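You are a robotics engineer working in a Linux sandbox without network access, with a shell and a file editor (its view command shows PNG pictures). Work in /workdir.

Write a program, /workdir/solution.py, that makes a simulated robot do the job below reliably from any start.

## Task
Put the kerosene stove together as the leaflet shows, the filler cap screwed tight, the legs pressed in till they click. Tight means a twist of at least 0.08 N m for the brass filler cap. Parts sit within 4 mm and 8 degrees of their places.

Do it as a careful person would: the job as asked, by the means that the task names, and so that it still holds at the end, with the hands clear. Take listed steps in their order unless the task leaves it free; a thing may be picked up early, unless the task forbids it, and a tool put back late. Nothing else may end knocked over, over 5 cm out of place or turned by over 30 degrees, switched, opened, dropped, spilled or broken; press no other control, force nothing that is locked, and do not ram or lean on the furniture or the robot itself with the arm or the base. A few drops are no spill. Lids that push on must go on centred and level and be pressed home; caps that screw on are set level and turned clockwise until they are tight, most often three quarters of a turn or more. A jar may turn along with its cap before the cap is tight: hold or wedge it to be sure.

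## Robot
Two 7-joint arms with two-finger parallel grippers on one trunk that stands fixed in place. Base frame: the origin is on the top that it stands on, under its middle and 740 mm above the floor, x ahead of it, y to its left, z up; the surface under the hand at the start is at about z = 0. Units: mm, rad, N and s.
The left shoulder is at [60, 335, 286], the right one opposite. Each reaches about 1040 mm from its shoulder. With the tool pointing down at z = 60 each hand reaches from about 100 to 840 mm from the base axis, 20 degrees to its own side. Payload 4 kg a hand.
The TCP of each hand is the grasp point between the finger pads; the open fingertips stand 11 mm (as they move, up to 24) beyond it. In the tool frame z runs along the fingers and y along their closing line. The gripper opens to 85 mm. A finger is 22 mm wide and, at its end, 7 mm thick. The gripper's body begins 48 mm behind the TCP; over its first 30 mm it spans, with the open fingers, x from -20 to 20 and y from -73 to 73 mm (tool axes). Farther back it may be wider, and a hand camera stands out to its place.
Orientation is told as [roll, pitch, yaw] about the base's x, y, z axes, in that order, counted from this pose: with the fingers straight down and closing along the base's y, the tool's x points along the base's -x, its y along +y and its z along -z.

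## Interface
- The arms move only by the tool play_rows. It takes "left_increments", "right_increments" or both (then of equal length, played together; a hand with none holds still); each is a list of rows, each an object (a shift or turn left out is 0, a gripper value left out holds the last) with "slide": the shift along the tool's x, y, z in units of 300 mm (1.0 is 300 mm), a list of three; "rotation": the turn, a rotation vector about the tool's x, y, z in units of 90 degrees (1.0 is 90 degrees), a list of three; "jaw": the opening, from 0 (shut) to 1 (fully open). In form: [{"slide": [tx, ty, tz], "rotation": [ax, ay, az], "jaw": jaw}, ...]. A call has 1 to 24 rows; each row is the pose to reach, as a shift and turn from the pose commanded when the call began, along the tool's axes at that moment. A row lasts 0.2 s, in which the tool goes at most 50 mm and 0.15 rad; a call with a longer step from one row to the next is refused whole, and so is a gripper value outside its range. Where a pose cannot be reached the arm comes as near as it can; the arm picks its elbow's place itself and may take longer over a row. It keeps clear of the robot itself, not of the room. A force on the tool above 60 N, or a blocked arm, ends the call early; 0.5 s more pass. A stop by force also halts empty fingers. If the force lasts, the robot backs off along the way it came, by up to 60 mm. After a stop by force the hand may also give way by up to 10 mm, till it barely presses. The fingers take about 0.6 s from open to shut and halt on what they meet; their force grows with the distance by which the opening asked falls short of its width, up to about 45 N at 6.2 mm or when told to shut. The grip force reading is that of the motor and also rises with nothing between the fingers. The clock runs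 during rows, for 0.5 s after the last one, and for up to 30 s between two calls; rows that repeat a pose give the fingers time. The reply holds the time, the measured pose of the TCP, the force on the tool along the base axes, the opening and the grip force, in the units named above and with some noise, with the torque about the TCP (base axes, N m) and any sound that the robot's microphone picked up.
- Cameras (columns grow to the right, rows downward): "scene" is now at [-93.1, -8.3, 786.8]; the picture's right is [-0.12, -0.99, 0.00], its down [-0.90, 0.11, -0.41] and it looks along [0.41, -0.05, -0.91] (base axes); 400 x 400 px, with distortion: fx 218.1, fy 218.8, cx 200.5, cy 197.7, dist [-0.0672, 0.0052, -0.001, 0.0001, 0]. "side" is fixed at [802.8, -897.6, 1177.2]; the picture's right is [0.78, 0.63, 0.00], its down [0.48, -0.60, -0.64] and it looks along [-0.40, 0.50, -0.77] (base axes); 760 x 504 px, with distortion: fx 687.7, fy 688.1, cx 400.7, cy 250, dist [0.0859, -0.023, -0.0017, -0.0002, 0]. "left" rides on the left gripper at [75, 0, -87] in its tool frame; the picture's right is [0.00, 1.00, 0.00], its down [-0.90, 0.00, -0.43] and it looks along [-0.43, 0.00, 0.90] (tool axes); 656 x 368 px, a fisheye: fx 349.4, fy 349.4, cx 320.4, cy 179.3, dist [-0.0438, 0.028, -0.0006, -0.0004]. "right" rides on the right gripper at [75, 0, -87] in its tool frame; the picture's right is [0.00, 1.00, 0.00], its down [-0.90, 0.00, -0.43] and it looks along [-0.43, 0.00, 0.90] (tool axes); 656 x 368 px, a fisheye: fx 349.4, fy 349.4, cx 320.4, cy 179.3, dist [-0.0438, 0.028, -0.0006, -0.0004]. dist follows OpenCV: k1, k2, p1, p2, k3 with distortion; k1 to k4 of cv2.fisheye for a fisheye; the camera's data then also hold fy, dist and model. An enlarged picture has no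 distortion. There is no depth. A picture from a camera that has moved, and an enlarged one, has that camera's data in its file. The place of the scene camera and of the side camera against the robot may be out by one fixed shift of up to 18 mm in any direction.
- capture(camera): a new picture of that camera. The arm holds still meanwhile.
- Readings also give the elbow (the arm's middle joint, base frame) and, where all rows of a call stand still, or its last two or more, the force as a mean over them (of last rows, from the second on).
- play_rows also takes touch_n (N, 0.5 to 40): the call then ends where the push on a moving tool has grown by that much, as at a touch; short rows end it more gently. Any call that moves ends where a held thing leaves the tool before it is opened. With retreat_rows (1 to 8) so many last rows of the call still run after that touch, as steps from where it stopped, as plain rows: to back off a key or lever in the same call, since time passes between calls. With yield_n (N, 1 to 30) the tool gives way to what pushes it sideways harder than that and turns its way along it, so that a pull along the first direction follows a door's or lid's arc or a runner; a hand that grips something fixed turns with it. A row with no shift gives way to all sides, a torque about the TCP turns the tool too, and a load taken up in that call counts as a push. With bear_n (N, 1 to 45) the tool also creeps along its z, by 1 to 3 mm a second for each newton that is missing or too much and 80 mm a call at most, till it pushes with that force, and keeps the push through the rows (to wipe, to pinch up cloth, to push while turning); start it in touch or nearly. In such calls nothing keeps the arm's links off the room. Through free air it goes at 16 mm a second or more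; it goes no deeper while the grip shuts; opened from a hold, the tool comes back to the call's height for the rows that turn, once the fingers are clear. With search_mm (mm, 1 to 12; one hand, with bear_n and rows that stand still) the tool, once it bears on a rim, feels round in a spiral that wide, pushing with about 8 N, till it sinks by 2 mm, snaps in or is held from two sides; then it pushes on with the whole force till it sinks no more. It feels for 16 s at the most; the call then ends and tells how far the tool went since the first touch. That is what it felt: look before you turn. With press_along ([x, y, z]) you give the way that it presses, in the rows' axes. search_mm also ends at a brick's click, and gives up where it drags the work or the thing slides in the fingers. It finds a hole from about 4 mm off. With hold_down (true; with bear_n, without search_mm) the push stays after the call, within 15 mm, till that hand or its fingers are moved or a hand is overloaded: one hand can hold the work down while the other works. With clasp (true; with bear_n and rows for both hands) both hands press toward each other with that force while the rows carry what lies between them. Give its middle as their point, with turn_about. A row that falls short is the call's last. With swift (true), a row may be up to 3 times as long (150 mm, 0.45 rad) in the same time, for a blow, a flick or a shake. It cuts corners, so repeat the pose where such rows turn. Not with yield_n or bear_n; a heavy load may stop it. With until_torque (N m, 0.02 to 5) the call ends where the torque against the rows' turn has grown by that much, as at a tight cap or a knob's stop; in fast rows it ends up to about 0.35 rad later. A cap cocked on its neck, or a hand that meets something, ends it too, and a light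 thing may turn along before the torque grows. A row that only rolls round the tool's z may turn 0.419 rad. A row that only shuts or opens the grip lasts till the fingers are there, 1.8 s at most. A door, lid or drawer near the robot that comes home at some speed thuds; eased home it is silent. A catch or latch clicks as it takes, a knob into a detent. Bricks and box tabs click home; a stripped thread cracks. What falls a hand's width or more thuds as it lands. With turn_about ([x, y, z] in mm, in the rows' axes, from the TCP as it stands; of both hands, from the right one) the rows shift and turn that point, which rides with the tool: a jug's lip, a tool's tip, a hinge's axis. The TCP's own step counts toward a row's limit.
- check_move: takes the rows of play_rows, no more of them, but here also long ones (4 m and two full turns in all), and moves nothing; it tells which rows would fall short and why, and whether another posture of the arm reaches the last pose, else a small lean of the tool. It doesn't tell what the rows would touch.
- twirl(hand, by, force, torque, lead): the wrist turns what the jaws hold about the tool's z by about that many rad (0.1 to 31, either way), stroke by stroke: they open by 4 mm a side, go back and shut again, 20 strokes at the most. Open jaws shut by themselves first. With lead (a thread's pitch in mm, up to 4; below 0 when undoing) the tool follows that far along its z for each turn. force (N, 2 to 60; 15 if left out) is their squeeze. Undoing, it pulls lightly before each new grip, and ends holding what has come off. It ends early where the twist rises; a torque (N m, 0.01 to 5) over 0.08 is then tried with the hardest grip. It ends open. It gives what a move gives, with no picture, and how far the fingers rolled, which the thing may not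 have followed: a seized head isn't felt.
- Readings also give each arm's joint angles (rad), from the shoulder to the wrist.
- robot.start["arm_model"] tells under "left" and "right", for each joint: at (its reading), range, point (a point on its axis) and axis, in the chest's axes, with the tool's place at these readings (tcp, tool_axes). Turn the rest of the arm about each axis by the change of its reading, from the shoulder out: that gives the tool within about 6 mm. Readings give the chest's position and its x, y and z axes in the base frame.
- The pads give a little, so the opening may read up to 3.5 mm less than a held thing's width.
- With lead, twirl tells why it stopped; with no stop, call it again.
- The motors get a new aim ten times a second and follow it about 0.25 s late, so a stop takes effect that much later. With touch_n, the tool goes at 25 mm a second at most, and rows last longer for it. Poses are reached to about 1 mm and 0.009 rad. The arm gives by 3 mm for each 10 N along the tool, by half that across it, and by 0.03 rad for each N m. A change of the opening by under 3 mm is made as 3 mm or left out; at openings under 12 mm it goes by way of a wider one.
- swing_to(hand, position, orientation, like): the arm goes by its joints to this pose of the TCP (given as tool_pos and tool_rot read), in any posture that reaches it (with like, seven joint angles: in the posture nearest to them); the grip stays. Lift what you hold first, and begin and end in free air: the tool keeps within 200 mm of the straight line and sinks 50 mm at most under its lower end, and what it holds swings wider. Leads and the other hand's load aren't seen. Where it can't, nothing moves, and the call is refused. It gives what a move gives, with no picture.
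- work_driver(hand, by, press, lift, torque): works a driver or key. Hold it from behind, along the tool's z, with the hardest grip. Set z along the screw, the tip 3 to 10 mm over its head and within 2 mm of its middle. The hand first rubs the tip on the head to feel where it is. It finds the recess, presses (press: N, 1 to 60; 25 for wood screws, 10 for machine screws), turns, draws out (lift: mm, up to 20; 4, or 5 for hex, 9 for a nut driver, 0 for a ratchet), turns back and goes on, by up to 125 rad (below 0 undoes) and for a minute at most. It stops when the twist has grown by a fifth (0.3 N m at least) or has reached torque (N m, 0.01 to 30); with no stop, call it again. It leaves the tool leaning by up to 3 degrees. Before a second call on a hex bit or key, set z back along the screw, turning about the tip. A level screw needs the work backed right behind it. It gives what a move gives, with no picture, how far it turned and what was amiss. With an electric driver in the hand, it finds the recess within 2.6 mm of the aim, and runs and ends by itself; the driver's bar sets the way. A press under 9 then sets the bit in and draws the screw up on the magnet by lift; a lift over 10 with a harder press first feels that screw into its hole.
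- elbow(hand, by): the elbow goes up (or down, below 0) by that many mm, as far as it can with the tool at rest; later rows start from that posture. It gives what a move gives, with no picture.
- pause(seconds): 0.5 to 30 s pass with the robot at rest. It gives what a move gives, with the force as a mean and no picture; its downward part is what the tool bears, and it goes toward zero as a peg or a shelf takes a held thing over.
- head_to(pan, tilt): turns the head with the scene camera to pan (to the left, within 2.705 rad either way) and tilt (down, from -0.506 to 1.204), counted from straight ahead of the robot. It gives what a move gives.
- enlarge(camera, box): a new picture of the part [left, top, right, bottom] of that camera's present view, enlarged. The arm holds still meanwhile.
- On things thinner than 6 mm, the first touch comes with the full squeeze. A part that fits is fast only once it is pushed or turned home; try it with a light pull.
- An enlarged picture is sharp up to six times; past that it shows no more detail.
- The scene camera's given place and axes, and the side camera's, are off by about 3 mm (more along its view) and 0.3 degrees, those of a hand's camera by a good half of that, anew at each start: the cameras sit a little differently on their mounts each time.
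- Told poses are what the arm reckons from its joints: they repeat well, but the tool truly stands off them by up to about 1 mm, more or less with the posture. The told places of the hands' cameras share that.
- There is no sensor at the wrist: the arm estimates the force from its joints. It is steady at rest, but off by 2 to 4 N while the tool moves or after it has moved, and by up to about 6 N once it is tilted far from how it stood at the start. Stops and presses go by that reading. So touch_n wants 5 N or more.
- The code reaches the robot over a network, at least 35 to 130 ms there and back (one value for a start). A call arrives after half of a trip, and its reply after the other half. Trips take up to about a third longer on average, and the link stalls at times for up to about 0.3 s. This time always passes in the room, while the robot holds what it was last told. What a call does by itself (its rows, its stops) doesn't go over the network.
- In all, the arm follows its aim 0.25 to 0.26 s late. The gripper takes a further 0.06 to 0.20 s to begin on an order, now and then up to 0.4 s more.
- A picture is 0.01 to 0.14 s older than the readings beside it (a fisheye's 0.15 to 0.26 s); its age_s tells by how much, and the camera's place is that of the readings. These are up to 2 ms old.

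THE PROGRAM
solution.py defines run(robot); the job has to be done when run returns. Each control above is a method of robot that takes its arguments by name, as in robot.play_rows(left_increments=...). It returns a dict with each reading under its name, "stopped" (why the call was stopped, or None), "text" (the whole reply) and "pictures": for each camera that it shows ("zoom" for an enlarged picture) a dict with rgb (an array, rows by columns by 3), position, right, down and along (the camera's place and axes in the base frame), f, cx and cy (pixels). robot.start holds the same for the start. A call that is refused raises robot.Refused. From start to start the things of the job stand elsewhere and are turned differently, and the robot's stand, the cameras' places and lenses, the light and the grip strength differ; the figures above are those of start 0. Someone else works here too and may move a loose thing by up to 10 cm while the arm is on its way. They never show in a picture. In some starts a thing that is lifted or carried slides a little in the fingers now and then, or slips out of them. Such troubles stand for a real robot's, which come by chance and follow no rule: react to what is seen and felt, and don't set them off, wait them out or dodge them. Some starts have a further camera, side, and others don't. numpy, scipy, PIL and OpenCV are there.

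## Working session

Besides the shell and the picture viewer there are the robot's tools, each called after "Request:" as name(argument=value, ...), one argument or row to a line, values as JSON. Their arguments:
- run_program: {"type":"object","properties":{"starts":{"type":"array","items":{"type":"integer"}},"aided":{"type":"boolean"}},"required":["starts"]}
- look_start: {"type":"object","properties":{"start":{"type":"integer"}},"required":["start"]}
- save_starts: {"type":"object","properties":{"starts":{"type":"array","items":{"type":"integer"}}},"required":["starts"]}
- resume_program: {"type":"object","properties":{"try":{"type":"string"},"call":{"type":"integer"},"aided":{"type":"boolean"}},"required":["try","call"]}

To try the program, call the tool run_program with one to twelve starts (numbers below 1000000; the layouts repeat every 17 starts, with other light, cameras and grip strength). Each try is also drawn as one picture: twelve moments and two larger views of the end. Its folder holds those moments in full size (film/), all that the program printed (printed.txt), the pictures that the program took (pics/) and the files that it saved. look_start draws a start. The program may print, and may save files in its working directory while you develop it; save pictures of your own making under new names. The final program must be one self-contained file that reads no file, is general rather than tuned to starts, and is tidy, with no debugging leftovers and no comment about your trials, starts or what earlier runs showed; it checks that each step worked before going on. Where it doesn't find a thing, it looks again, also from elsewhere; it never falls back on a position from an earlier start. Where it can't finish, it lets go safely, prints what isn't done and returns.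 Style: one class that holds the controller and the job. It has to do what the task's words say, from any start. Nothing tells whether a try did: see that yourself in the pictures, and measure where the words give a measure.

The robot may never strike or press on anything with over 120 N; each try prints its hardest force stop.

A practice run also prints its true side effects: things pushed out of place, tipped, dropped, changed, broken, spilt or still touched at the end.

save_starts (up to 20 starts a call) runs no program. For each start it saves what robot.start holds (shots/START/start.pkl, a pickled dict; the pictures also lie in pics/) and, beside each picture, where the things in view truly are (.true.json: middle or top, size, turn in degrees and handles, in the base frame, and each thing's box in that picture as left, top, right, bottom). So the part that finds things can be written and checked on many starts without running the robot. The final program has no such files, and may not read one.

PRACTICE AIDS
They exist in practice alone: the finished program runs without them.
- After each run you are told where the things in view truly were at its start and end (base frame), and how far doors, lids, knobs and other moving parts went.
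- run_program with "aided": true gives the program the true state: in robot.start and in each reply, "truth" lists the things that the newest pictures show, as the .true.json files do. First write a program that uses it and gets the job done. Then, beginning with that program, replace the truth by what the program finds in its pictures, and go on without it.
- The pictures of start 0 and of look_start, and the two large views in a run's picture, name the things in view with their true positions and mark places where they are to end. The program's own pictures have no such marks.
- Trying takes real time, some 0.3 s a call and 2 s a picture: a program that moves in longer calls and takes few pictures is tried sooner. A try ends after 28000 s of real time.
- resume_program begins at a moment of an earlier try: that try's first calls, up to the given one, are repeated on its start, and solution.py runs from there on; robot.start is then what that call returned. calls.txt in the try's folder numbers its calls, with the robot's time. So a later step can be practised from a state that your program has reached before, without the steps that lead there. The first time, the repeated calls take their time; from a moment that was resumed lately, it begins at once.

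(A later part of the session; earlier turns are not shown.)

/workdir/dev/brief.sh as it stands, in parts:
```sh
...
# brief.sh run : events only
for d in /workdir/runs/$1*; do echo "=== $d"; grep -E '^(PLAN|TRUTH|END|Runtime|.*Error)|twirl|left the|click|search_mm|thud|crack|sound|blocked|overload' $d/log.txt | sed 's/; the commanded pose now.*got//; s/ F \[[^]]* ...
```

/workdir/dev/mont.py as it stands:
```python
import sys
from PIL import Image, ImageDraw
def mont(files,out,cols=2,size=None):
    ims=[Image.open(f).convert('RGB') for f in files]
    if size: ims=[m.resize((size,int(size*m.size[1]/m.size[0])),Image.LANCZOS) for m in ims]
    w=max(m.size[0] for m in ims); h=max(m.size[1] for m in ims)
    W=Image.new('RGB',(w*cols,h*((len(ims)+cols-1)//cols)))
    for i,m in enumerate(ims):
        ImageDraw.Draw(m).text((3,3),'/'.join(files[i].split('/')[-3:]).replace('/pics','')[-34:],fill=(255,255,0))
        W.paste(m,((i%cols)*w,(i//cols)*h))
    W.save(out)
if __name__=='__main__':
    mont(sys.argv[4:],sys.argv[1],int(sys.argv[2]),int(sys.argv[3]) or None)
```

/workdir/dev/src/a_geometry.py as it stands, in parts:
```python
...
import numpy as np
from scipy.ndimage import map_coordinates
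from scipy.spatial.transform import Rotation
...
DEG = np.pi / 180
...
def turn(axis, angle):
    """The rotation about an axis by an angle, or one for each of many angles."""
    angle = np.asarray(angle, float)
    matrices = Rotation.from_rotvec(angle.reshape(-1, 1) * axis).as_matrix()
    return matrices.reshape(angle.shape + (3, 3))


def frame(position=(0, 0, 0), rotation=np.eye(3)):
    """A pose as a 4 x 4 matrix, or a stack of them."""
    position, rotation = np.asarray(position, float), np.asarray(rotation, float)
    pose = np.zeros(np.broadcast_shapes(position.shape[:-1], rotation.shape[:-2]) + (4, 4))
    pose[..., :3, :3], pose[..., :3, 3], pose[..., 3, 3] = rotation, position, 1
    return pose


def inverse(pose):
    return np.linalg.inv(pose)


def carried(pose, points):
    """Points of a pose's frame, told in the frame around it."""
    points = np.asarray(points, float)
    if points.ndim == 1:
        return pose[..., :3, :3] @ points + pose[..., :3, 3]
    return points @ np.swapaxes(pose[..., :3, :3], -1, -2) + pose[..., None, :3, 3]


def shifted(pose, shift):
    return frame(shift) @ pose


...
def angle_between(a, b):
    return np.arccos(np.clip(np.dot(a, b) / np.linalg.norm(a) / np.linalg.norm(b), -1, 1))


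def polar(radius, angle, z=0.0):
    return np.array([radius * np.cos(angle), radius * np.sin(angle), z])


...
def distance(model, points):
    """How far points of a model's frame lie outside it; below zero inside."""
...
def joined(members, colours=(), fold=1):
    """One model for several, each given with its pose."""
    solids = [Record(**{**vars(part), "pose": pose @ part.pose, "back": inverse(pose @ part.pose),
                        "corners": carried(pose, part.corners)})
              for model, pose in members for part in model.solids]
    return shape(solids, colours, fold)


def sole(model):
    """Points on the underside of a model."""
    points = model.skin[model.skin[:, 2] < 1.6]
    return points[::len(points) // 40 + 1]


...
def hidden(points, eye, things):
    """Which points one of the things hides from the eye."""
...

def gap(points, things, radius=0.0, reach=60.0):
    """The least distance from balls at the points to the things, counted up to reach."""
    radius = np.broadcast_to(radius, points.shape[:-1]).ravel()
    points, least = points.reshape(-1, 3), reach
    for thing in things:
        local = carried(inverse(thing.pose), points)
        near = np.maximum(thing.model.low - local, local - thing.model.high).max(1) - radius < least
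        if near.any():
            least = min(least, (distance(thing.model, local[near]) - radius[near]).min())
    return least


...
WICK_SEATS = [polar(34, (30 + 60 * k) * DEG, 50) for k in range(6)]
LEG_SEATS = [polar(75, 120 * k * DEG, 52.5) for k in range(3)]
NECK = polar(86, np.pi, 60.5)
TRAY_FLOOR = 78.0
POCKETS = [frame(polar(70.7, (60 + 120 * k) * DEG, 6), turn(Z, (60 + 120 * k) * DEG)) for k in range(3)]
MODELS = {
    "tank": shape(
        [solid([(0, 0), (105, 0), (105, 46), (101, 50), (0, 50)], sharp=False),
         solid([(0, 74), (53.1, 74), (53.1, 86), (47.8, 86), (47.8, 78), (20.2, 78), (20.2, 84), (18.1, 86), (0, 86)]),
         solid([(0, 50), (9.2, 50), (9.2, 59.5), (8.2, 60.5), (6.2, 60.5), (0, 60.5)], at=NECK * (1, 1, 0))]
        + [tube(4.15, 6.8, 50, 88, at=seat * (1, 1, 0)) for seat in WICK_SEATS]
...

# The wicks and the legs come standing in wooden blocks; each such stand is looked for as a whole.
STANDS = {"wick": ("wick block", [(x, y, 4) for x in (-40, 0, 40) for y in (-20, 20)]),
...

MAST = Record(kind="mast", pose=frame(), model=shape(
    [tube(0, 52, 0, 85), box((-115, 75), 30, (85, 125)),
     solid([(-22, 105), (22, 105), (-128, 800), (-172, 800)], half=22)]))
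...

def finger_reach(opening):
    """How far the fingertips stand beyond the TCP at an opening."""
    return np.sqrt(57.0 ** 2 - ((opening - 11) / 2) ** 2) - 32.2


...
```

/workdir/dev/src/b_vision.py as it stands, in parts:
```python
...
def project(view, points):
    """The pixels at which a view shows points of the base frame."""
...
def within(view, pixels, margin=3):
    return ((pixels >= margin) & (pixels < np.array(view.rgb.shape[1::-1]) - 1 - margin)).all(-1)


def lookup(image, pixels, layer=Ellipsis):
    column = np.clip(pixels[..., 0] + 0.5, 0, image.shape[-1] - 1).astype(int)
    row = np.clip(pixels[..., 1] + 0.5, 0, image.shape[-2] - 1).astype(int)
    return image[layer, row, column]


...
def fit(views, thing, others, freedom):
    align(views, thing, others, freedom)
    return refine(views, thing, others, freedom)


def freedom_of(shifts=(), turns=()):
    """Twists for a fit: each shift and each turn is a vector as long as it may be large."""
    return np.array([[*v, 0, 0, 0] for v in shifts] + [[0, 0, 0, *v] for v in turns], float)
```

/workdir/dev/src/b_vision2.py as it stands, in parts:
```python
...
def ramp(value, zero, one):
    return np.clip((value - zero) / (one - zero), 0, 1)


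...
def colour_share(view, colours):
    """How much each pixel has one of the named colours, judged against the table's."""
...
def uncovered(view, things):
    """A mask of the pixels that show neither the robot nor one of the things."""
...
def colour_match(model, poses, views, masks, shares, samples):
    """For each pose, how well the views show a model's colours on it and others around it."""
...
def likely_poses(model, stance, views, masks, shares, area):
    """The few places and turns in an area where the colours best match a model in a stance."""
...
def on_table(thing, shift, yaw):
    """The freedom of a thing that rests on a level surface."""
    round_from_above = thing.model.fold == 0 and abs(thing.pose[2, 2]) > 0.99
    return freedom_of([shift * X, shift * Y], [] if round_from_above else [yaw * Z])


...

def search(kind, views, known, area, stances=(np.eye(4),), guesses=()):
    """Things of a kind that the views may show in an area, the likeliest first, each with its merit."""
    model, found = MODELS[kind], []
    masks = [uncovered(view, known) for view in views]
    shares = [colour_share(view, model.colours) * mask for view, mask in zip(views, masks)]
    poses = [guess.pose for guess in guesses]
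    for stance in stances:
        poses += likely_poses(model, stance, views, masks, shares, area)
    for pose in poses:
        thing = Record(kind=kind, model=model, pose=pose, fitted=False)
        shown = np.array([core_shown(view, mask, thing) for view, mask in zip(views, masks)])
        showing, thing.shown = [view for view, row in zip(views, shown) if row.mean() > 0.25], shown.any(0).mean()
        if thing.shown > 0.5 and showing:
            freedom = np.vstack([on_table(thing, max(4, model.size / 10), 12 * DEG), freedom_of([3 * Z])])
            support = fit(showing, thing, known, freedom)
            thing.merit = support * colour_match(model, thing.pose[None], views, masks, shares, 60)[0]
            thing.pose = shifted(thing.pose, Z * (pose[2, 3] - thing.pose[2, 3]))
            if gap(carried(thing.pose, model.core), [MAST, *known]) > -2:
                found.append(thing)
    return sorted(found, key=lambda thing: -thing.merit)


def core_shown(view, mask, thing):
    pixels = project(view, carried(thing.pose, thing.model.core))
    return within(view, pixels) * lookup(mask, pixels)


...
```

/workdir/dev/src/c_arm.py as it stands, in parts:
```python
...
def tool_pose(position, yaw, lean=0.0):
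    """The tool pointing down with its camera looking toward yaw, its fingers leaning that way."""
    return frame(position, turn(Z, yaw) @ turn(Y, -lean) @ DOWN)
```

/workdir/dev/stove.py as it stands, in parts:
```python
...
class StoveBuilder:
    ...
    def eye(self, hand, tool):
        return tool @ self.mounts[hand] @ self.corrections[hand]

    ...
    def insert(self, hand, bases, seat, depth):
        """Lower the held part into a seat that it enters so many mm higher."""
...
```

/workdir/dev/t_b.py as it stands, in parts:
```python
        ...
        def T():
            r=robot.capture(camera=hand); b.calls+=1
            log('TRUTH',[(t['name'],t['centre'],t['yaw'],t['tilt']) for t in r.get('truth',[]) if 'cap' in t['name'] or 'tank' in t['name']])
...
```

```bash
cd /workdir/runs && for s in 7 9; do echo == $s; awk '/CHECKPOINT.*cap done/{c=1} c' 018_start$s/log.txt | grep -E '^(shut|turned|step|open|TRUTH|END|.*Error)' | sed "s/'brass filler cap', //" | awk '/^TRUTH/{print p, $0; p=""; next} {p=p" "$0}' | cut -c1-230 | awk 'NR<5 || (NR>=12 && NR<=26) || NR%5==0'; done
```

```text
== 7
 shut Mz 0.252 sd 0.004 [-0.4, 1.2, 0.1] [205.6, -42.8, 84.8] [0.0, 0.0, -3.14] turned Mz 0.256 sd 0.005 [-0.3, 0.1, -0.3] [205.6, -43.5, 83.4] [0.0, 0.001, 0.0] TRUTH [([206.0, -43.0, 64.0], 158.0, 0)]
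 shut Mz 0.431 sd 0.003 [-0.3, -1.0, 1.0] [205.7, -43.1, 83.0] [0.002, -0.002, 3.138] turned Mz 0.101 sd 0.007 [-0.5, -1.4, -0.1] [205.6, -43.2, 81.7] [-0.002, 0.003, -0.005] TRUTH [([206.0, -43.0, 62.0], -22.0, 0)]
 shut Mz 0.197 sd 0.005 [-1.7, 0.8, 1.6] [205.8, -43.1, 81.0] [0.002, -0.003, 3.136] turned Mz 0.097 sd 0.005 [-0.6, 0.5, 0.7] [205.2, -43.1, 79.5] [0.0, -0.002, -0.002] TRUTH [([206.0, -43.0, 61.0], 158.0, 0)]
 shut Mz 0.076 sd 0.005 [-0.1, -1.0, 0.4] [205.8, -43.0, 79.9] [0.0, -0.004, 3.14] TRUTH [([206.0, -43.0, 61.0], 158.0, 0)]
 step Mz 0.226 sd 0.007 [-1.2, 0.0, 0.8] [205.8, -43.1, 79.8] [0.0, -0.004, 2.946] TRUTH [([206.0, -43.0, 61.0], 147.0, 0)]
 step Mz 0.238 sd 0.004 [0.5, 0.1, 1.3] [205.4, -43.3, 79.2] [-0.002, -0.003, 1.963] TRUTH [([206.0, -43.0, 60.0], 90.0, 0)]
 step Mz 0.261 sd 0.003 [-0.1, 0.1, 1.4] [205.3, -43.3, 79.0] [0.0, 0.0, 1.573] TRUTH [([206.0, -43.0, 60.0], 68.0, 0)]
 step Mz 0.067 sd 0.005 [-0.4, -0.5, 0.8] [205.3, -43.3, 78.9] [0.0, 0.0, 1.37] TRUTH [([206.0, -43.0, 60.0], 56.0, 0)]
 step Mz 0.250 sd 0.000 [-0.2, 0.5, 1.4] [205.3, -43.3, 78.8] [0.0, 0.0, 1.173] TRUTH [([206.0, -43.0, 60.0], 45.0, 0)]
 step Mz 0.286 sd 0.005 [-0.8, -0.4, 0.2] [205.5, -43.4, 78.6] [0.0, 0.0, 0.984] TRUTH [([206.0, -43.0, 60.0], 34.0, 0)]
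 step Mz 0.247 sd 0.005 [-3.1, -0.1, 0.0] [205.5, -43.4, 78.5] [0.0, 0.0, 0.778] TRUTH [([206.0, -43.0, 60.0], 23.0, 0)]
 step Mz 0.252 sd 0.004 [-3.0, 0.0, 2.0] [205.5, -43.3, 78.4] [0.0, 0.0, 0.584] TRUTH [([206.0, -43.0, 60.0], 11.0, 0)]
 step Mz 0.321 sd 0.010 [-1.9, -0.4, 1.4] [205.5, -43.3, 78.4] [0.0, 0.002, 0.391] TRUTH [([206.0, -43.0, 60.0], 0.0, 0)]
 step Mz 0.276 sd 0.013 [-3.1, 0.3, 0.5] [205.6, -43.3, 78.3] [0.0, 0.004, 0.196] TRUTH [([206.0, -43.0, 59.0], -11.0, 0)]
 step Mz 0.473 sd 0.017 [-0.7, 1.9, 3.0] [205.6, -43.2, 78.2] [0.0, 0.003, 0.002] shut Mz 0.400 sd 0.000 [-0.8, -3.5, 1.0] [205.6, -43.0, 77.6] [0.003, -0.005, 3.138] TRUTH [([206.0, -43.0, 59.0], -22.0, 0)]
 step Mz 0.185 sd 0.012 [0.8, -1.7, 1.3] [206.3, -43.0, 77.7] [0.004, -0.003, 2.953] TRUTH [([206.0, -43.0, 59.0], -22.0, 0)]
 step Mz 0.334 sd 0.015 [-1.0, 1.4, 1.1] [205.6, -42.9, 77.5] [0.0, -0.005, 2.747] TRUTH [([206.0, -43.0, 59.0], -22.0, 0)]
 step Mz 0.299 sd 0.007 [0.3, -0.8, 0.8] [205.9, -43.2, 77.4] [-0.002, -0.003, 2.553] TRUTH [([206.0, -43.0, 59.0], -22.0, 0)]
 step Mz 0.475 sd 0.044 [-0.2, -0.5, 1.1] [205.5, -42.9, 77.3] [0.0, 0.002, 2.361] TRUTH [([206.0, -43.0, 59.0], -22.0, 0)]
 step Mz 0.308 sd 0.012 [-0.8, -0.6, 1.1] [205.4, -42.7, 77.2] [0.001, -0.004, 2.168] TRUTH [([206.0, -43.0, 59.0], -22.0, 0)]
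 step Mz 0.348 sd 0.022 [-0.6, -1.0, 0.1] [205.4, -42.7, 77.0] [0.0, -0.004, 1.963] TRUTH [([206.0, -43.0, 59.0], -22.0, 0)]
 step Mz 0.360 sd 0.012 [-0.5, -0.8, 1.4] [205.4, -43.3, 76.4] [0.002, -0.002, 1.178] TRUTH [([206.0, -43.0, 59.0], -22.0, 0)]
 step Mz 0.290 sd 0.008 [0.8, 0.1, 1.1] [206.1, -42.9, 76.1] [0.0, -0.002, 0.194] TRUTH [([206.0, -43.0, 59.0], -22.0, 0)]
 step Mz 0.490 sd 0.031 [1.6, -1.9, 0.3] [206.1, -43.4, 75.7] [0.003, 0.002, 2.358] TRUTH [([206.0, -43.0, 59.0], -22.0, 0)]
 step Mz 0.572 sd 0.022 [-1.2, -0.4, 1.1] [205.4, -43.1, 75.3] [0.002, 0.005, 1.383] TRUTH [([206.0, -42.0, 59.0], -23.0, 0)]
 step Mz 0.219 sd 0.046 [-2.0, 1.0, 0.4] [205.5, -42.5, 74.5] [-0.002, 0.003, 0.391] TRUTH [([206.0, -42.0, 59.0], -23.0, 0)]
== 9
 shut Mz -0.330 sd 0.004 [-0.4, 1.2, 0.2] [204.7, 28.7, 84.9] [0.005, 0.002, 0.0] turned Mz -0.249 sd 0.010 [1.8, -2.3, 0.6] [205.4, 26.9, 83.4] [-0.005, 0.001, 3.133] TRUTH [([205.0, 27.0, 64.0], -32.0, 0)]
 shut Mz -0.192 sd 0.004 [-0.6, -1.0, 1.5] [204.6, 26.9, 82.6] [0.0, 0.003, 0.002] turned Mz -0.032 sd 0.006 [2.6, -0.6, 1.0] [205.2, 26.7, 81.1] [0.002, 0.006, 3.136] TRUTH [([205.0, 27.0, 62.0], 148.0, 0)]
 shut Mz -0.051 sd 0.005 [-0.9, -0.7, 0.7] [204.1, 26.6, 80.6] [0.004, 0.002, -0.002] turned Mz -0.102 sd 0.006 [1.5, 0.7, 2.0] [205.1, 26.6, 79.2] [-0.003, 0.0, 3.133] TRUTH [([205.0, 26.0, 61.0], -31.0, 0)]
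 shut Mz -0.237 sd 0.005 [-0.4, -0.9, 1.5] [204.5, 26.8, 80.1] [-0.002, 0.002, 0.0] TRUTH [([205.0, 26.0, 61.0], -31.0, 0)]
 step Mz 0.041 sd 0.005 [0.7, -1.4, 1.9] [204.5, 26.8, 80.0] [-0.002, 0.004, -0.194] TRUTH [([205.0, 26.0, 61.0], -42.0, 0)]
 step Mz -0.130 sd 0.004 [0.1, -0.7, 1.3] [204.7, 26.7, 79.3] [-0.002, 0.004, -1.18] TRUTH [([205.0, 26.0, 60.0], -99.0, 0)]
 step Mz -0.124 sd 0.005 [0.2, -0.6, 1.9] [204.8, 26.7, 79.1] [-0.003, 0.004, -1.569] TRUTH [([205.0, 26.0, 60.0], -121.0, 0)]
 step Mz 0.035 sd 0.005 [0.3, -1.5, 2.1] [204.8, 26.7, 79.0] [-0.002, 0.003, -1.764] TRUTH [([205.0, 26.0, 60.0], -132.0, 0)]
 step Mz -0.155 sd 0.005 [-0.7, -1.1, 1.9] [204.8, 26.6, 78.9] [-0.004, 0.004, -1.96] TRUTH [([205.0, 26.0, 60.0], -143.0, 0)]
 step Mz 0.010 sd 0.006 [-0.9, -1.3, 1.6] [204.9, 26.6, 78.8] [-0.003, 0.004, -2.162] TRUTH [([205.0, 26.0, 60.0], -155.0, 0)]
 step Mz -0.041 sd 0.007 [-0.2, -0.9, 0.7] [204.8, 26.7, 78.8] [-0.003, 0.002, -2.356] TRUTH [([205.0, 26.0, 60.0], -166.0, 0)]
 step Mz -0.054 sd 0.005 [-0.5, -0.7, 1.2] [204.8, 26.7, 78.7] [-0.002, 0.003, -2.552] TRUTH [([205.0, 26.0, 60.0], -177.0, 0)]
 step Mz -0.108 sd 0.007 [0.3, -0.3, 1.3] [204.8, 26.7, 78.6] [-0.004, 0.002, -2.744] TRUTH [([205.0, 26.0, 60.0], 172.0, 0)]
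 step Mz -0.100 sd 0.009 [-0.8, 0.4, 1.5] [204.8, 26.6, 78.5] [-0.002, 0.002, -2.946] TRUTH [([205.0, 26.0, 59.0], 160.0, 0)]
 step Mz -0.007 sd 0.011 [-0.6, 0.5, 1.6] [204.8, 26.6, 78.4] [-0.003, 0.002, -3.136] shut Mz -0.038 sd 0.004 [-0.9, -2.3, 1.7] [204.9, 26.7, 79.2] [0.002, 0.003, -0.005] TRUTH [([205.0, 26.0, 59.0], 149.0, 0)]
 step Mz 0.045 sd 0.073 [-0.5, -0.6, 1.8] [204.5, 26.7, 79.1] [0.001, 0.002, -0.197] TRUTH [([205.0, 26.0, 59.0], 148.0, 0)]
 step Mz 0.230 sd 0.036 [0.3, -0.9, 1.4] [204.6, 26.7, 79.1] [0.004, 0.002, -0.386] TRUTH [([205.0, 26.0, 59.0], 148.0, 0)]
 step Mz 0.098 sd 0.044 [0.5, -1.5, 0.7] [204.8, 26.7, 78.9] [0.0, 0.0, -0.583] TRUTH [([205.0, 26.0, 59.0], 148.0, 0)]
 step Mz 0.028 sd 0.043 [-2.6, -0.4, 1.3] [204.3, 26.8, 78.7] [0.002, 0.0, -0.787] TRUTH [([205.0, 26.0, 59.0], 148.0, 0)]
 step Mz 0.355 sd 0.148 [0.0, -0.2, 1.8] [204.5, 26.6, 78.7] [0.003, 0.002, -0.979] TRUTH [([205.0, 26.0, 59.0], 148.0, 0)]
 step Mz 0.137 sd 0.041 [0.5, 0.1, 2.4] [204.5, 26.7, 78.6] [0.003, 0.0, -1.166] TRUTH [([205.0, 26.0, 59.0], 148.0, 0)]
 step Mz 0.242 sd 0.054 [-0.1, -0.8, 0.7] [204.8, 27.2, 78.3] [-0.002, 0.0, -1.955] TRUTH [([205.0, 27.0, 59.0], 148.0, 0)]
 step Mz 0.374 sd 0.014 [2.0, -0.7, 1.3] [205.1, 26.8, 77.9] [-0.005, 0.002, -2.936] TRUTH [([205.0, 27.0, 59.0], 148.0, 0)]
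 step Mz -0.020 sd 0.069 [-3.4, -1.3, 0.9] [204.8, 26.7, 76.1] [0.0, 0.003, -0.785] TRUTH [([205.0, 27.0, 59.0], 148.0, 0)]
 step Mz 0.096 sd 0.109 [-3.2, -1.7, 2.5] [204.7, 26.0, 75.8] [-0.003, -0.002, -1.77] TRUTH [([205.0, 27.0, 59.0], 148.0, 0)]
 step Mz 0.226 sd 0.028 [-0.4, -0.6, 1.4] [205.0, 26.8, 75.4] [-0.002, -0.005, -2.742] TRUTH [([205.0, 27.0, 59.0], 148.0, 0)]
```

```bash
cd /workdir/runs && grep -n -B14 -A6 search_mm 016_start2/log.txt | grep -vE "play_ [lr] [^{]*$" | sed 's/; the commanded pose now.*got//' | cut -c1-330; grep -E "fit None" 016_start[02]/log.txt | cut -c1-140
```

```text
134-  #90 212.6 play_ r [328.9, 173.4, 70.3] [0.0, 0.002, 3.007] F [0.8, -0.2, 0.5] w 16.8 {'touch_n': 9}  
138-  #94 218.3 swing r [310.9, 48.9, 175.5] [0.004, -0.002, 2.885] F [0.4, 1.7, -1.4] w 7.9  [0.986, 0.48, 0.005, 1.679, -0.002, 0.988, -1.237] 
140-  #96 220.1 pause r [311.2, 49.4, 167.3] [0.004, -0.002, 2.885] F [-0.6, 0.9, 1.4] w 7.9   
141-  view 29 right zoom 2.3
142-  fit wick [29] s=0.26 at [309.93  48.85  98.93] moved [-0.41 -0.49  0.4 ] [-0.42 -0.06  0.  ]
143-  fit None [29] s=0.54 at [290.47  29.91  43.06] moved [-0.19  0.14 -1.01] [0.   0.   0.04]
146-  #100 224.5 play_ r [321.3, 47.9, 156.2] [0.004, -0.002, 2.885] F [1.1, 0.7, -0.9] w 7.9 {'touch_n': 7}  stopped in row 8 (right hand): the force on the tool changed by as much as was asked
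147:  #101 234.0 play_ r [319.0, 45.5, 117.0] [-0.012, 0.007, 2.882] F [0.8, 1.2, 1.0] w 7.9 {'bear_n': 9, 'search_mm': 3.5, 'press_along': [0.001999998666666933, -0.003999981333365866, 0.9999900000273331]}  the right tool went since the first touch: [-2.4, -2.6, -39.1] | stopped in row 3 (right hand): it sank and bears again, o
150-RELEASED wick [318.47  45.72  48.52] [ -0.68  -0.18 164.99]
151-  view 30 right zoom 2.2
152-  fit wick [30] s=0.66 at [321.4   46.9   47.95] moved [ 2.93  1.18 -0.57] [-0.46 -0.68 -0.  ]
153-TRUTH [('stiff wick', [322.0, 46.0, 79.0], -89.0, 0)] mine [318.23  45.69  77.52]
--
289-  #220 403.1 play_ r [359.5, 262.8, 71.8] [0.002, 0.002, -3.016] F [-0.2, 0.0, 0.2] w 16.3 {'touch_n': 9}  
293-  #224 409.5 swing r [356.3, 153.2, 219.7] [0.0, -0.004, -3.075] F [1.0, 1.1, -0.8] w 7.9  [1.012, 0.681, -0.009, 1.161, 0.002, 1.304, -0.953] 
294-  #225 411.7 swing r [311.0, 12.2, 207.5] [0.004, -0.002, -3.136] F [0.7, 1.2, -2.0] w 7.9  [0.935, 0.377, -0.002, 1.728, 0.002, 1.04, -0.932] 
296-  #227 413.7 pause r [310.1, 13.8, 165.4] [0.006, -0.002, -3.136] F [0.3, 0.4, -1.5] w 7.9   
297-  view 49 right zoom 2.2
298-  fit wick [49] s=0.25 at [309.89  13.77  98.36] moved [0.07 0.38 0.25] [ 0.61 -0.05 -0.  ]
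299-  fit None [49] s=0.55 at [290.4   29.53  43.73] moved [-0.26 -0.24 -0.33] [0.   0.   0.04]
302-  #231 417.8 play_ r [320.3, 13.3, 156.6] [0.006, -0.002, -3.136] F [0.2, 0.5, -0.2] w 7.9 {'touch_n': 7}  stopped in row 7 (right hand): the force on the tool changed by as much as was asked
303:  #232 426.2 play_ r [321.2, 10.6, 117.6] [-0.012, 0.007, 3.141] F [0.9, -0.5, 0.6] w 7.9 {'bear_n': 9, 'search_mm': 3.5, 'press_along': [0.0019999986666669333, -0.0059999520001408, 0.9999800000906666]}  the right tool went since the first touch: [0.8, -2.7, -39.1] | stopped in row 3 (right hand): it sank and bears again, or
306-RELEASED wick [321.52  11.41  50.21] [ -0.45  -1.44 179.92]
307-  view 50 right zoom 2.2
308-  fit wick [50] s=0.57 at [320.4   13.12  49.83] moved [-1.13  1.71 -0.39] [-0.9   0.93 -0.  ]
309-TRUTH [('stiff wick', [322.0, 12.0, 79.0], -90.0, 0)] mine [321.38  10.94  79.21]
--
615-  #496 838.6 play_ l [168.8, -393.3, 36.5] [0.002, -0.26, -2.566] F [0.6, 0.2, 0.3] w 19.2 {'touch_n': 9}  
618-  #499 845.1 swing l [201.9, -38.7, 375.9] [0.002, -0.003, -3.138] F [0.7, 0.4, -2.3] w 8.8  [1.197, 0.194, 0.002, 1.419, -0.005, 1.527, -1.201] 
619-  #500 847.6 swing l [321.5, 85.5, 251.6] [0.007, -0.265, -2.074] F [-0.5, -1.4, 0.5] w 8.8  [0.55, 0.164, 0.035, 1.908, -0.309, 1.08, -1.436] 
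620-  #501 848.7 pause l [321.5, 85.2, 251.8] [0.007, -0.265, -2.075] F [-0.3, -1.5, 0.3] w 8.8   
621-  view 89 left zoom 1.9
622-  fit rest [89] s=0.57 at [314.55  74.43 212.49] moved [-1.2   0.2  -0.36] [-0.03  0.07 -0.01]
623-  fit None [89] s=0.63 at [291.41  29.52 182.5 ] moved [ 0.03 -0.34 -3.11] [ 0.    0.   -0.09]
627-  #506 853.5 play_ l [328.2, 92.4, 228.5] [0.007, -0.263, -2.075] F [0.3, -0.7, 1.2] w 8.8 {'touch_n': 7}  stopped in row 8 (left hand): the force on the tool changed by as much as was asked
628:  #507 858.3 play_ l [326.4, 93.3, 219.6] [0.019, -0.279, -2.081] F [1.2, 0.8, 1.2] w 8.8 {'bear_n': 9, 'search_mm': 3.5, 'press_along': [0.25997856061618985, -0.006759245521367752, 0.9655907314281325]}  the left tool went since the first touch: [-1.9, 0.6, -8.6] | stopped in row 3 (left hand): it sank and bears again, or is
631-RELEASED rest [324.76  90.82 179.45] [-1.42  0.57 60.91]
632-  view 90 left zoom 2.0
633-  fit rest [90] s=0.70 at [319.61  82.98 180.85] moved [-0.04  1.33  1.19] [ 1.43  1.33 -0.02]
634-TRUTH [('iron pot rest', [321.0, 82.0, 197.0], 61.0, 0)] mine [319.6   82.03 194.66]
016_start0/log.txt:  fit None [28] s=0.48 at [290.74 -43.43  44.1 ] moved [ 0.26 -1.01  0.2 ] [ 0.    0.   -0.12]
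016_start0/log.txt:  fit None [34] s=0.54 at [291.93 -41.76  43.91] moved [1.44 0.67 0.  ] [ 0.    0.   -0.27]
016_start0/log.txt:  fit None [38] s=0.55 at [291.92 -41.9   44.42] moved [1.44 0.53 0.51] [ 0.   0.  -0.5]
016_start0/log.txt:  fit None [42] s=0.53 at [291.8  -41.84  43.61] moved [ 1.31  0.59 -0.3 ] [ 0.    0.   -0.07]
016_start0/log.txt:  fit None [46] s=0.51 at [291.67 -41.56  43.59] moved [ 1.18  0.87 -0.32] [0.   0.   0.05]
016_start0/log.txt:  fit None [50] s=0.55 at [291.59 -41.47  43.83] moved [ 1.11  0.96 -0.07] [ 0.    0.   -0.32]
016_start0/log.txt:  fit None [54] s=0.52 at [291.82 -41.42  43.75] moved [ 1.33  1.01 -0.16] [ 0.    0.   -0.23]
016_start0/log.txt:  fit None [58] s=0.62 at [291.79 -41.78  43.88] moved [ 1.3   0.65 -0.03] [ 0.   0.  -0.4]
016_start0/log.txt:  fit None [62] s=0.72 at [293.22 -41.99 117.47] moved [ 0.82 -0.66  1.64] [ 0.    0.   -0.04]
016_start0/log.txt:  fit None [66] s=0.68 at [292.76 -41.42  44.32] moved [2.27 1.01 0.42] [ 0.    0.   -0.56]
016_start0/log.txt:  fit None [70] s=0.67 at [292.32 -41.35  43.81] moved [ 1.83  1.08 -0.1 ] [ 0.    0.   -0.43]
016_start2/log.txt:  fit None [23] s=0.53 at [290.86  29.61  43.65] moved [ 0.2  -0.17 -0.41] [ 0.    0.   -0.18]
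016_start2/log.txt:  fit None [29] s=0.54 at [290.47  29.91  43.06] moved [-0.19  0.14 -1.01] [0.   0.   0.04]
016_start2/log.txt:  fit None [33] s=0.55 at [290.33  29.59  43.68] moved [-0.33 -0.18 -0.38] [0. 0. 0.]
016_start2/log.txt:  fit None [37] s=0.60 at [290.7  29.8  43.7] moved [ 0.04  0.03 -0.37] [0.   0.   0.08]
016_start2/log.txt:  fit None [41] s=0.57 at [290.84  29.81  44.04] moved [ 0.18  0.04 -0.02] [ 0.   0.  -0.2]
016_start2/log.txt:  fit None [45] s=0.55 at [290.47  29.86  43.77] moved [-0.19  0.09 -0.3 ] [ 0.    0.   -0.04]
016_start2/log.txt:  fit None [49] s=0.55 at [290.4   29.53  43.73] moved [-0.26 -0.24 -0.33] [0.   0.   0.04]
016_start2/log.txt:  fit None [53] s=0.47 at [290.65  29.7   43.76] moved [-0.01 -0.07 -0.31] [ 0.    0.   -0.18]
016_start2/log.txt:  fit None [57] s=0.81 at [291.31  30.23 117.27] moved [ 0.28  0.3  -0.37] [0.   0.   0.21]
016_start2/log.txt:  fit None [61] s=0.64 at [290.99  29.5   43.91] moved [ 0.33 -0.27 -0.15] [0.   0.   0.03]
016_start2/log.txt:  fit None [65] s=0.69 at [290.67  29.59  43.52] moved [ 0.01 -0.18 -0.55] [0.   0.   0.05]
016_start2/log.txt:  fit None [69] s=0.63 at [291.06  29.36  43.35] moved [ 0.4  -0.41 -0.71] [0.   0.   0.04]
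016_start2/log.txt:  fit None [73] s=0.65 at [291.13  30.23  42.87] moved [ 0.47  0.46 -1.2 ] [ 0.    0.   -0.15]
016_start2/log.txt:  fit None [77] s=0.50 at [307.98  29.08 119.86] moved [-1.58  0.22  1.58] [0.   0.   1.05]
016_start2/log.txt:  fit None [81] s=0.65 at [291.71  30.18 182.88] moved [ 0.33  0.32 -2.73] [0.   0.   0.15]
016_start2/log.txt:  fit None [85] s=0.60 at [291.65  29.68 181.86] moved [ 0.27 -0.17 -3.75] [ 0.    0.   -0.01]
016_start2/log.txt:  fit None [89] s=0.63 at [291.41  29.52 182.5 ] moved [ 0.03 -0.34 -3.11] [ 0.    0.   -0.09]
```

```bash
cd /workdir/runs/016_start2 && python3 ../../dev/mont.py /tmp/m.png 3 520 o029.jpg o049.jpg o033.jpg
```

```text
(no output)
```

View /tmp/m.png

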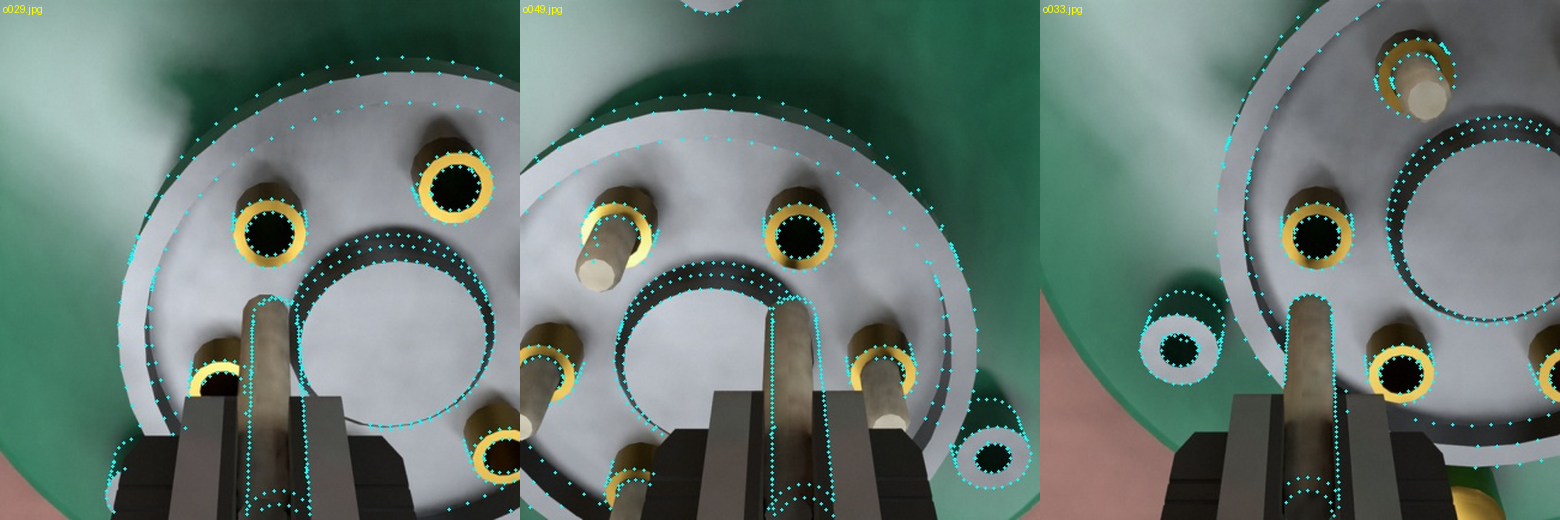

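```bash
cd /workdir/dev && cp -r src src_016 && python3 - <<'EOF'
import re
def sub(path, old, new, count=1):
    s=open(path).read()
    assert old in s, (path, old[:60])
    open(path,'w').write(s.replace(old,new,count))

# ---- geometry
g='src/a_geometry.py'
s=open(g).read()
a=s.index("# The wicks and the legs come standing"); b=s.index("MAST = Record(")
s=s[:a]+'''# The wicks and the legs come standing in the holes of wooden blocks.
HOLES = {"wick": [(x, y, 4) for x in (-40, 0, 40) for y in (-20, 20)], "leg": [(x, 0, 6) for x in (-45, 0, 45)]}
REVERSIBLE = ("wick", "narrow tube", "wide tube")

# The tilts about y, in degrees, at which a part can come to rest on the table, the handiest first.
TILTS = {"cap": (0, 90, 180), "wick": (90,), "leg": (91.3,), "narrow tube": (0, 90), "wide tube": (0, 90),
         "spreader": (0, 139, 180), "ring": (0,), "rest": (0, -48.8, 90, 180)}
STANCES = {kind: [resting(MODELS[kind], turn(Y, tilt * DEG)) for tilt in tilts] for kind, tilts in TILTS.items()}
STANCES["rest"][3:3] = [resting(MODELS["rest"], turn(X, side * DEG)) for side in (90, -90)]

# The leaflet's steps: the part, what takes it, its place there, and how deep it goes in.
STEPS = ([("cap", "tank", frame(NECK - 4.5 * Z), 4.5)]
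         + [("wick", "tank", frame(seat), 38) for seat in WICK_SEATS]
         + [("narrow tube", "tank", frame(TRAY_FLOOR * Z), 8), ("spreader", "narrow tube", frame(74 * Z), 6),
            ("wide tube", "tank", frame(TRAY_FLOOR * Z), 8)]
         + [("leg", "tank", frame(seat), 9) for seat in LEG_SEATS]
         + [("ring", "leg", frame(176.5 * Z), 12)]
         + [("rest", "ring", pocket, 9) for pocket in POCKETS])

'''+s[b:]
s=s.replace('''def sole(model):''','''def resting(model, rotation):
    """The pose of a model that is turned so and set on the table."""
    return frame(-Z * (model.skin @ rotation.T)[:, 2].min(), rotation)


def spins(model):
    """The turns about its z that leave a model as it is."""
    return frame(rotation=turn(Z, np.linspace(0, 2 * np.pi, model.fold or 24, endpoint=False)))


def sole(model):''')
s=s.replace('''def finger_reach(opening):''','''def new_thing(kind, pose=np.eye(4), block=None):
    """A thing on the table.  It is fitted once it is on the stove, and strayed if it lies on or against others."""
    return Record(kind=kind, model=MODELS[kind], pose=pose, block=block, fitted=False, strayed=False)


def middle(thing):
    return carried(thing.pose, thing.model.centre)


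def surface(thing):
    return carried(thing.pose, thing.model.skin)


def group(members, stances=(np.eye(4),)):
    """One thing that stands for several which keep their places against the first."""
    first = members[0]
    places = [inverse(first.pose) @ member.pose for member in members]
    colours = tuple({colour for member in members for colour in member.model.colours})
    model = joined([(m.model, place) for m, place in zip(members, places)], colours) if members[1:] else first.model
    return Record(kind=first.kind, model=model, pose=first.pose, members=members, places=places, stances=stances)


def stand(kind):
    """A block with all its pins."""
    block = new_thing(kind + " block")
    return group([block] + [new_thing(kind, frame(hole), block) for hole in HOLES[kind]])


def upended(thing):
    """The pose of a thing with its ends swapped."""
    return thing.pose @ frame(2 * thing.model.centre, turn(X, np.pi))


def is_at(thing, seat, slack=3.0):
    """Whether a thing is within so many mm, and twice as many degrees, of a seat."""
    miss = middle(thing) - carried(seat, thing.model.centre)
    askew = angle_between(thing.pose[:3, 2], seat[:3, 2])
    if thing.model.fold:
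        askew = Rotation.from_matrix((inverse(seat @ spins(thing.model)) @ thing.pose)[:, :3, :3]).magnitude().min()
    return max(np.linalg.norm(miss[:2]), abs(miss[2]), askew / DEG / 2) < slack


def finger_reach(opening):''')
s=s.replace('''def gap(points, things, radius=0.0, reach=60.0):''','''def gaps(points, things, reach):
    """For each point, the distance to the table or the nearest thing, counted up to reach."""
    result = np.minimum(points[:, 2], reach)
    for thing in things:
        local = carried(inverse(thing.pose), points)
        near = np.maximum(thing.model.low - local, local - thing.model.high).max(1) < result
        result[near] = np.minimum(result[near], distance(thing.model, local[near]))
    return result


def gap(points, things, radius=0.0, reach=60.0):''')
open(g,'w').write(s)

# ---- vision
v='src/b_vision2.py'
s=open(v).read()
a=s.index("def search(kind"); b=s.index("def core_shown")
s=s[:a]+'''def search(sought, views, known, area, guesses=()):
    """The places in an area of the table where the views may show a thing, the likeliest first, with their merits."""
    model, found, poses = sought.model, [], list(guesses)
    masks = [uncovered(view, known) for view in views]
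    shares = [colour_share(view, model.colours) * mask for view, mask in zip(views, masks)]
    for stance in sought.stances:
        poses += likely_poses(model, stance, views, masks, shares, area)
    for pose in poses:
        thing = Record(model=model, pose=pose)
        shown = np.array([core_shown(view, mask, thing) for view, mask in zip(views, masks)])
        showing, thing.shown = [view for view, row in zip(views, shown) if row.mean() > 0.25], shown.any(0).mean()
        if thing.shown > 0.5 and showing:
            freedom = np.vstack([on_table(thing, max(4, model.size / 10), 12 * DEG), freedom_of([3 * Z])])
            support = fit(showing, thing, known, freedom)
            thing.merit = support * colour_match(model, thing.pose[None], views, masks, shares, 60)[0]
            thing.pose = shifted(thing.pose, Z * (pose[2, 3] - thing.pose[2, 3]))
            if gap(carried(thing.pose, model.core), [MAST, *known]) > -2:
                found.append(thing)
    return sorted(found, key=lambda thing: -thing.merit)


def colour_volume(model, views, known, centre, radius):
    """Cells in the space over a part of the table that tell how well the views bear out a model's colours there.

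    A cell is near 1 where all views that can see it show those colours, near -1 where they do not,
    and lower still inside the known things.
    """
    cell, reach = max(3.0, model.size / 24), radius + model.size
    top = max(surface(thing)[:, 2].max() for thing in known) if known else 0.0
    axes = [np.arange(-reach, reach, cell) + centre[0], np.arange(-reach, reach, cell) + centre[1],
            np.arange(-model.size, top + 1.5 * model.size, cell)]
    points = np.stack(np.meshgrid(*axes, indexing="ij"), -1).reshape(-1, 3)
    room = gaps(points, known, 0.7 * model.size)
    values = np.where(room < -cell / 2, -3.0, -1.0).astype(np.float32)
    near = (room >= -cell / 2) & (room < 0.7 * model.size) & (np.linalg.norm((points - centre)[:, :2], axis=1) < radius)
    votes, weights = 0.0, 0.7
    for view in views:
        pixels = project(view, points[near])
        shown = within(view, pixels) * lookup(uncovered(view, []), pixels)
        shown[shown > 0] = ~hidden(points[near][shown > 0], view.pose[:3, 3], known)
        share = lookup(colour_share(view, model.colours), pixels)
        votes, weights = votes + shown * (3 * share - 2), weights + shown
    values[near] = np.maximum(votes / weights, -1)
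    return Record(values=values.reshape([len(axis) for axis in axes]), origin=points[0], cell=cell, points=points)


def attitudes(model):
    """Rotations that cover, some 15 degrees apart, all the ways in which a model can be turned."""
    count = 220 if model.fold == 0 else 120
    tilts, headings = np.arccos(np.linspace(1, -1, count)), np.arange(count) * np.pi * (3 - np.sqrt(5))
    rolls = np.arange(0, 2 * np.pi / model.fold, 2 * np.pi / min(model.size / 2.4, 60)) if model.fold else np.zeros(1)
    return ((turn(Z, headings) @ turn(Y, tilts))[:, None] @ turn(Z, rolls)).reshape(-1, 3, 3)


def likely_anywhere(model, volume, count):
    """The poses, at any height and tilt, at which a model best fills the cells that have its colours."""
    values, strides = volume.values.ravel(), np.array(volume.values.strides) // volume.values.itemsize
    nearness = uniform_filter(np.maximum(volume.values, 0) ** 2, int(0.7 * model.size / volume.cell) | 1).ravel()
    spots = np.argsort(-nearness)[:30000]
    rotations, rows = attitudes(model), []
    for number, rotation in enumerate(rotations):
        core, halo = (np.round((points - model.centre) @ rotation.T / volume.cell).astype(int) @ strides
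                      for points in (model.core, model.halo))
        kept = spots[np.argpartition(-values.take(spots + core[:12, None], mode="clip").sum(0), 400)[:400]]
        score = (values.take(kept + core[:, None], mode="clip").mean(0)
                 - np.maximum(values.take(kept + halo[:, None], mode="clip"), 0).mean(0))
        rows += [(score[best], kept[best], number) for best in np.argsort(-score)[:40]]
    _, spots, numbers = np.array(sorted(rows, reverse=True)).T.astype(int)
    centres, rotations, found = volume.points[spots], rotations[numbers], []
    while len(found) < count and len(centres):
        found.append(frame(centres[0] - rotations[0] @ model.centre, rotations[0]))
        alike = (rotations * rotations[0]).sum((1, 2)) > 1 + 2 * np.cos(30 * DEG)
        if model.fold == 0:
            alike = rotations[:, :, 2] @ rotations[0, :, 2] > np.cos(25 * DEG)
        apart = (np.linalg.norm(centres - centres[0], axis=1) > 2.5 * volume.cell) | ~alike
        centres, rotations = centres[apart], rotations[apart]
    return found


def search_anywhere(model, views, known, centre, radius, guesses=()):
    """The likeliest pose of a thing that may lie on or against the known ones near a place, with its merit."""
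    known = [thing for thing in known if np.linalg.norm((surface(thing) - centre)[:, :2], axis=1).min() < radius + 60]
    volume, found = colour_volume(model, views, known, centre, radius), []
    for pose in [*guesses, *likely_anywhere(model, volume, 30)]:
        thing = Record(model=model, pose=pose)
        for size in (1.0, 0.4):
            turns = 0.2 * size * thing.pose[:3, :3].T[:3 if model.fold else 2]
            support = fit(views, thing, known, freedom_of(1.3 * size * volume.cell * np.eye(3), turns))
            if support < 0.2:
                break
        cells = (carried(thing.pose, model.core) - volume.origin) / volume.cell
        colour = np.maximum(map_coordinates(volume.values, cells.T, order=0, cval=-1), -1).mean()
        afloat = gaps(surface(thing), known, 20).min() - 3
        thing.merit = support * ramp(colour, -0.8, 0.4) * ramp(afloat, 6, 0)
        found.append(thing)
    return max(found, key=lambda thing: thing.merit)


def register(view, things, others):
    """Take up the small error in a view's pose by fitting things that are known.  Gives the fit's support."""
    seen = group(things)
    support = fit([view], seen, others, freedom_of([3 * X, 3 * Y, 2 * Z], [0.01 * Z]))
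    if support > 0.25:
        view.pose = things[0].pose @ inverse(seen.pose) @ view.pose
    return support


'''+s[b:]
open(v,'w').write(s)
sub(g,"from scipy.ndimage import map_coordinates","from scipy.ndimage import map_coordinates, uniform_filter")
EOF
cat > src/d_grips.py <<'EOF'


# ---------------------------------------------------------------- grips

LEANS = (0, 15, 30, 45, 60, 70, 80, 90)
BEYOND = (105, 120, 135, 150, 165, 180)


def both_ways(leans):
    return sorted({side * lean * DEG for lean in leans for side in (1, -1)})


def pinch(at, width, spare, yaw=0.0, leans=LEANS, past=7.0, rise=5.0, cost=0.0):
    """Grips on a point of a part that is so wide there, with the fingertips reaching past it.

    spare is by how much the fingers open beyond that width to come and go.  As they lean,
    their hold rises along the part.
    """
    return [Record(tool=tool_pose(np.array(at) + rise * abs(np.sin(lean)) * Z, yaw, lean)
                   @ frame((0, 0, past - finger_reach(width))), width=width, spare=spare, cost=cost)
            for lean in both_ways(leans)]


def nip(at, width, spare, bite, yaw=0.0, leans=(70, 80, 90), cost=1.0):
    """Grips on a slim part that lies on its side: a corner of the fingers reaches bite past its axis."""
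    grips = []
    for lean in both_ways(leans):
        sine, cosine = abs(np.sin(lean)), np.cos(lean) + 1e-9
        corner = (bite * np.sign(lean), 0, (min(bite * sine / cosine, 22 * sine) - bite * cosine / sine) / 2)
        tool = tool_pose(at + turn(Z, yaw) @ corner, yaw, lean) @ frame((11 * np.sign(lean), 0, -finger_reach(width)))
        grips.append(Record(tool=tool, width=width, spare=spare, cost=cost + 2 * cosine))
    return grips


def endwise(length, bite):
    """A grip on the two ends of a slim part that lies on its side."""
    tool = frame(length / 2 * Z, turn(X, np.pi / 2)) @ frame((0, 0, bite - finger_reach(length)))
    return [Record(tool=tool, width=length, spare=10, cost=4.0)]


GRIPS = {
    "cap": pinch((0, 0, 12), 26.8, 12) + pinch((0, 0, 7), 26.8, 12, leans=(45, 90) + BEYOND, past=3, rise=0, cost=1),
    "wick": (pinch((0, 0, 50), 7.8, 9) + nip((0, 0, 52), 7.8, 9, 2.9) + nip((0, 0, 29), 7.8, 9, 2.9)
             + pinch((0, 0, 29), 7.8, 9, leans=LEANS[4:], past=5, rise=0, cost=1) + endwise(58, 2.9)),
    "narrow tube": pinch((0, 0, 62), 48.2, 14) + pinch((0, 22.3, 75), 6, 9, leans=LEANS[:3], cost=3),
    "spreader": pinch((0, 0, 18), 16, 12) + pinch((0, 0, 10), 50, 12, leans=LEANS + BEYOND, rise=0, cost=2),
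    "wide tube": [grip for side in (1, -1) for grip in pinch((0, 44.3 * side, 83), 5.5, 8, leans=LEANS[:2])
                  + pinch((0, 43.3 * side, 80), 7.5, 12, leans=LEANS[2:5], rise=0, cost=1)],
    "leg": pinch((0, 0, 91), 13, 9) + [grip for z in (105, 75, 45) for grip in nip((0, 0, z), 13, 9, 5.8, leans=LEANS[3:])],
    "ring": [grip for angle in np.array([0, 30, 60, 90]) * DEG for side in (-90, 90)
             for grip in pinch(polar(71.4, angle, 8.2), 41.2, 12, angle + side * DEG, LEANS[:4])],
    "rest": [grip for yaw in (0, np.pi) for grip in pinch((-3, 0, 20), 8.9, 10, yaw)
             + pinch((0, 0, 14), 8.9, 10, yaw, LEANS[3:] + BEYOND, past=2, rise=0, cost=2)
             + nip((-10.5, 0, 26.5), 43, 10, 3.5, yaw + np.pi / 2, LEANS[3:], cost=2)
             + nip((-10.5, 0, 26.5), 43, 10, 9, yaw + np.pi / 2, LEANS[2:], cost=2)],
}
TURNING_GRIP = pinch((0, 0, 13), 26.8, 10, leans=(0,))[0]
PRESSING_GRIP = pinch((0, 0, 133), 7.6, 12, leans=(0,))[0]
EOF
python3 - <<'EOF'
import sys; sys.path.insert(0,'/workdir/dev')
src=''.join(open('/workdir/dev/src/'+f).read() for f in ('a_geometry.py','b_vision.py','b_vision2.py','c_arm.py','d_grips.py'))
exec(src)
np.set_printoptions(precision=2,suppress=True,linewidth=200)
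for g in nip((0,0,52),7.8,9,2.9)+nip((-10.5,0,26.5),43,10,3.5,np.pi/2,(45,)):
    r=finger_reach(g.width); print(carried(g.tool,[(11,0,r),(-11,0,r)]).ravel(), g.tool[:3,2])
print({k:len(v) for k,v in GRIPS.items()})
for k,v in STANCES.items(): print(k,[p[2,3].round(2) for p in v])
for k,m in MODELS.items():
    if m.colours: print(k,len(m.core),len(m.halo),len(m.skin),len(attitudes(m)))
EOF
```

```text
[-2.9  0.  63.  -2.9  0.  41. ] [-1.  0. -0.]
[-2.9   0.   59.97  0.92  0.   38.3 ] [-0.98  0.   -0.17]
[-2.9   0.   55.46  4.62  0.   34.78] [-0.94  0.   -0.34]
[-4.62  0.   34.78  2.9   0.   55.46] [ 0.94  0.   -0.34]
[-0.92  0.   38.3   2.9   0.   59.97] [ 0.98  0.   -0.17]
[ 2.9  0.  41.   2.9  0.  63. ] [ 1.  0. -0.]
[-10.5   -3.5   26.5  -10.5   12.06  10.94] [-0.   -0.71 -0.71]
[-10.5  -12.06  10.94 -10.5    3.5   26.5 ] [ 0.    0.71 -0.71]
{'cap': 31, 'wick': 36, 'narrow tube': 20, 'spreader': 42, 'wide tube': 18, 'leg': 45, 'ring': 56, 'rest': 118}
cap [np.float64(-0.0), np.float64(13.25), np.float64(18.0)]
wick [np.float64(3.9)]
leg [np.float64(9.38)]
narrow tube [np.float64(-0.0), np.float64(24.1)]
wide tube [np.float64(-0.0), np.float64(47.1)]
spreader [np.float64(-0.0), np.float64(23.19), np.float64(25.0)]
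ring [np.float64(-0.0)]
rest [np.float64(-0.0), np.float64(7.49), np.float64(11.0), np.float64(4.45), np.float64(4.45), np.float64(30.0)]
tank 60 60 2120 7200
leaflet 60 60 836 7200
ring 60 60 910 2400
wick block 60 60 728 2880
leg block 60 60 336 3120
wide tube 60 60 2540 220
narrow tube 60 60 1694 220
spreader 60 60 587 220
cap 60 60 317 220
rest 60 60 156 2160
leg 60 60 347 220
wick 60 60 230 220
```

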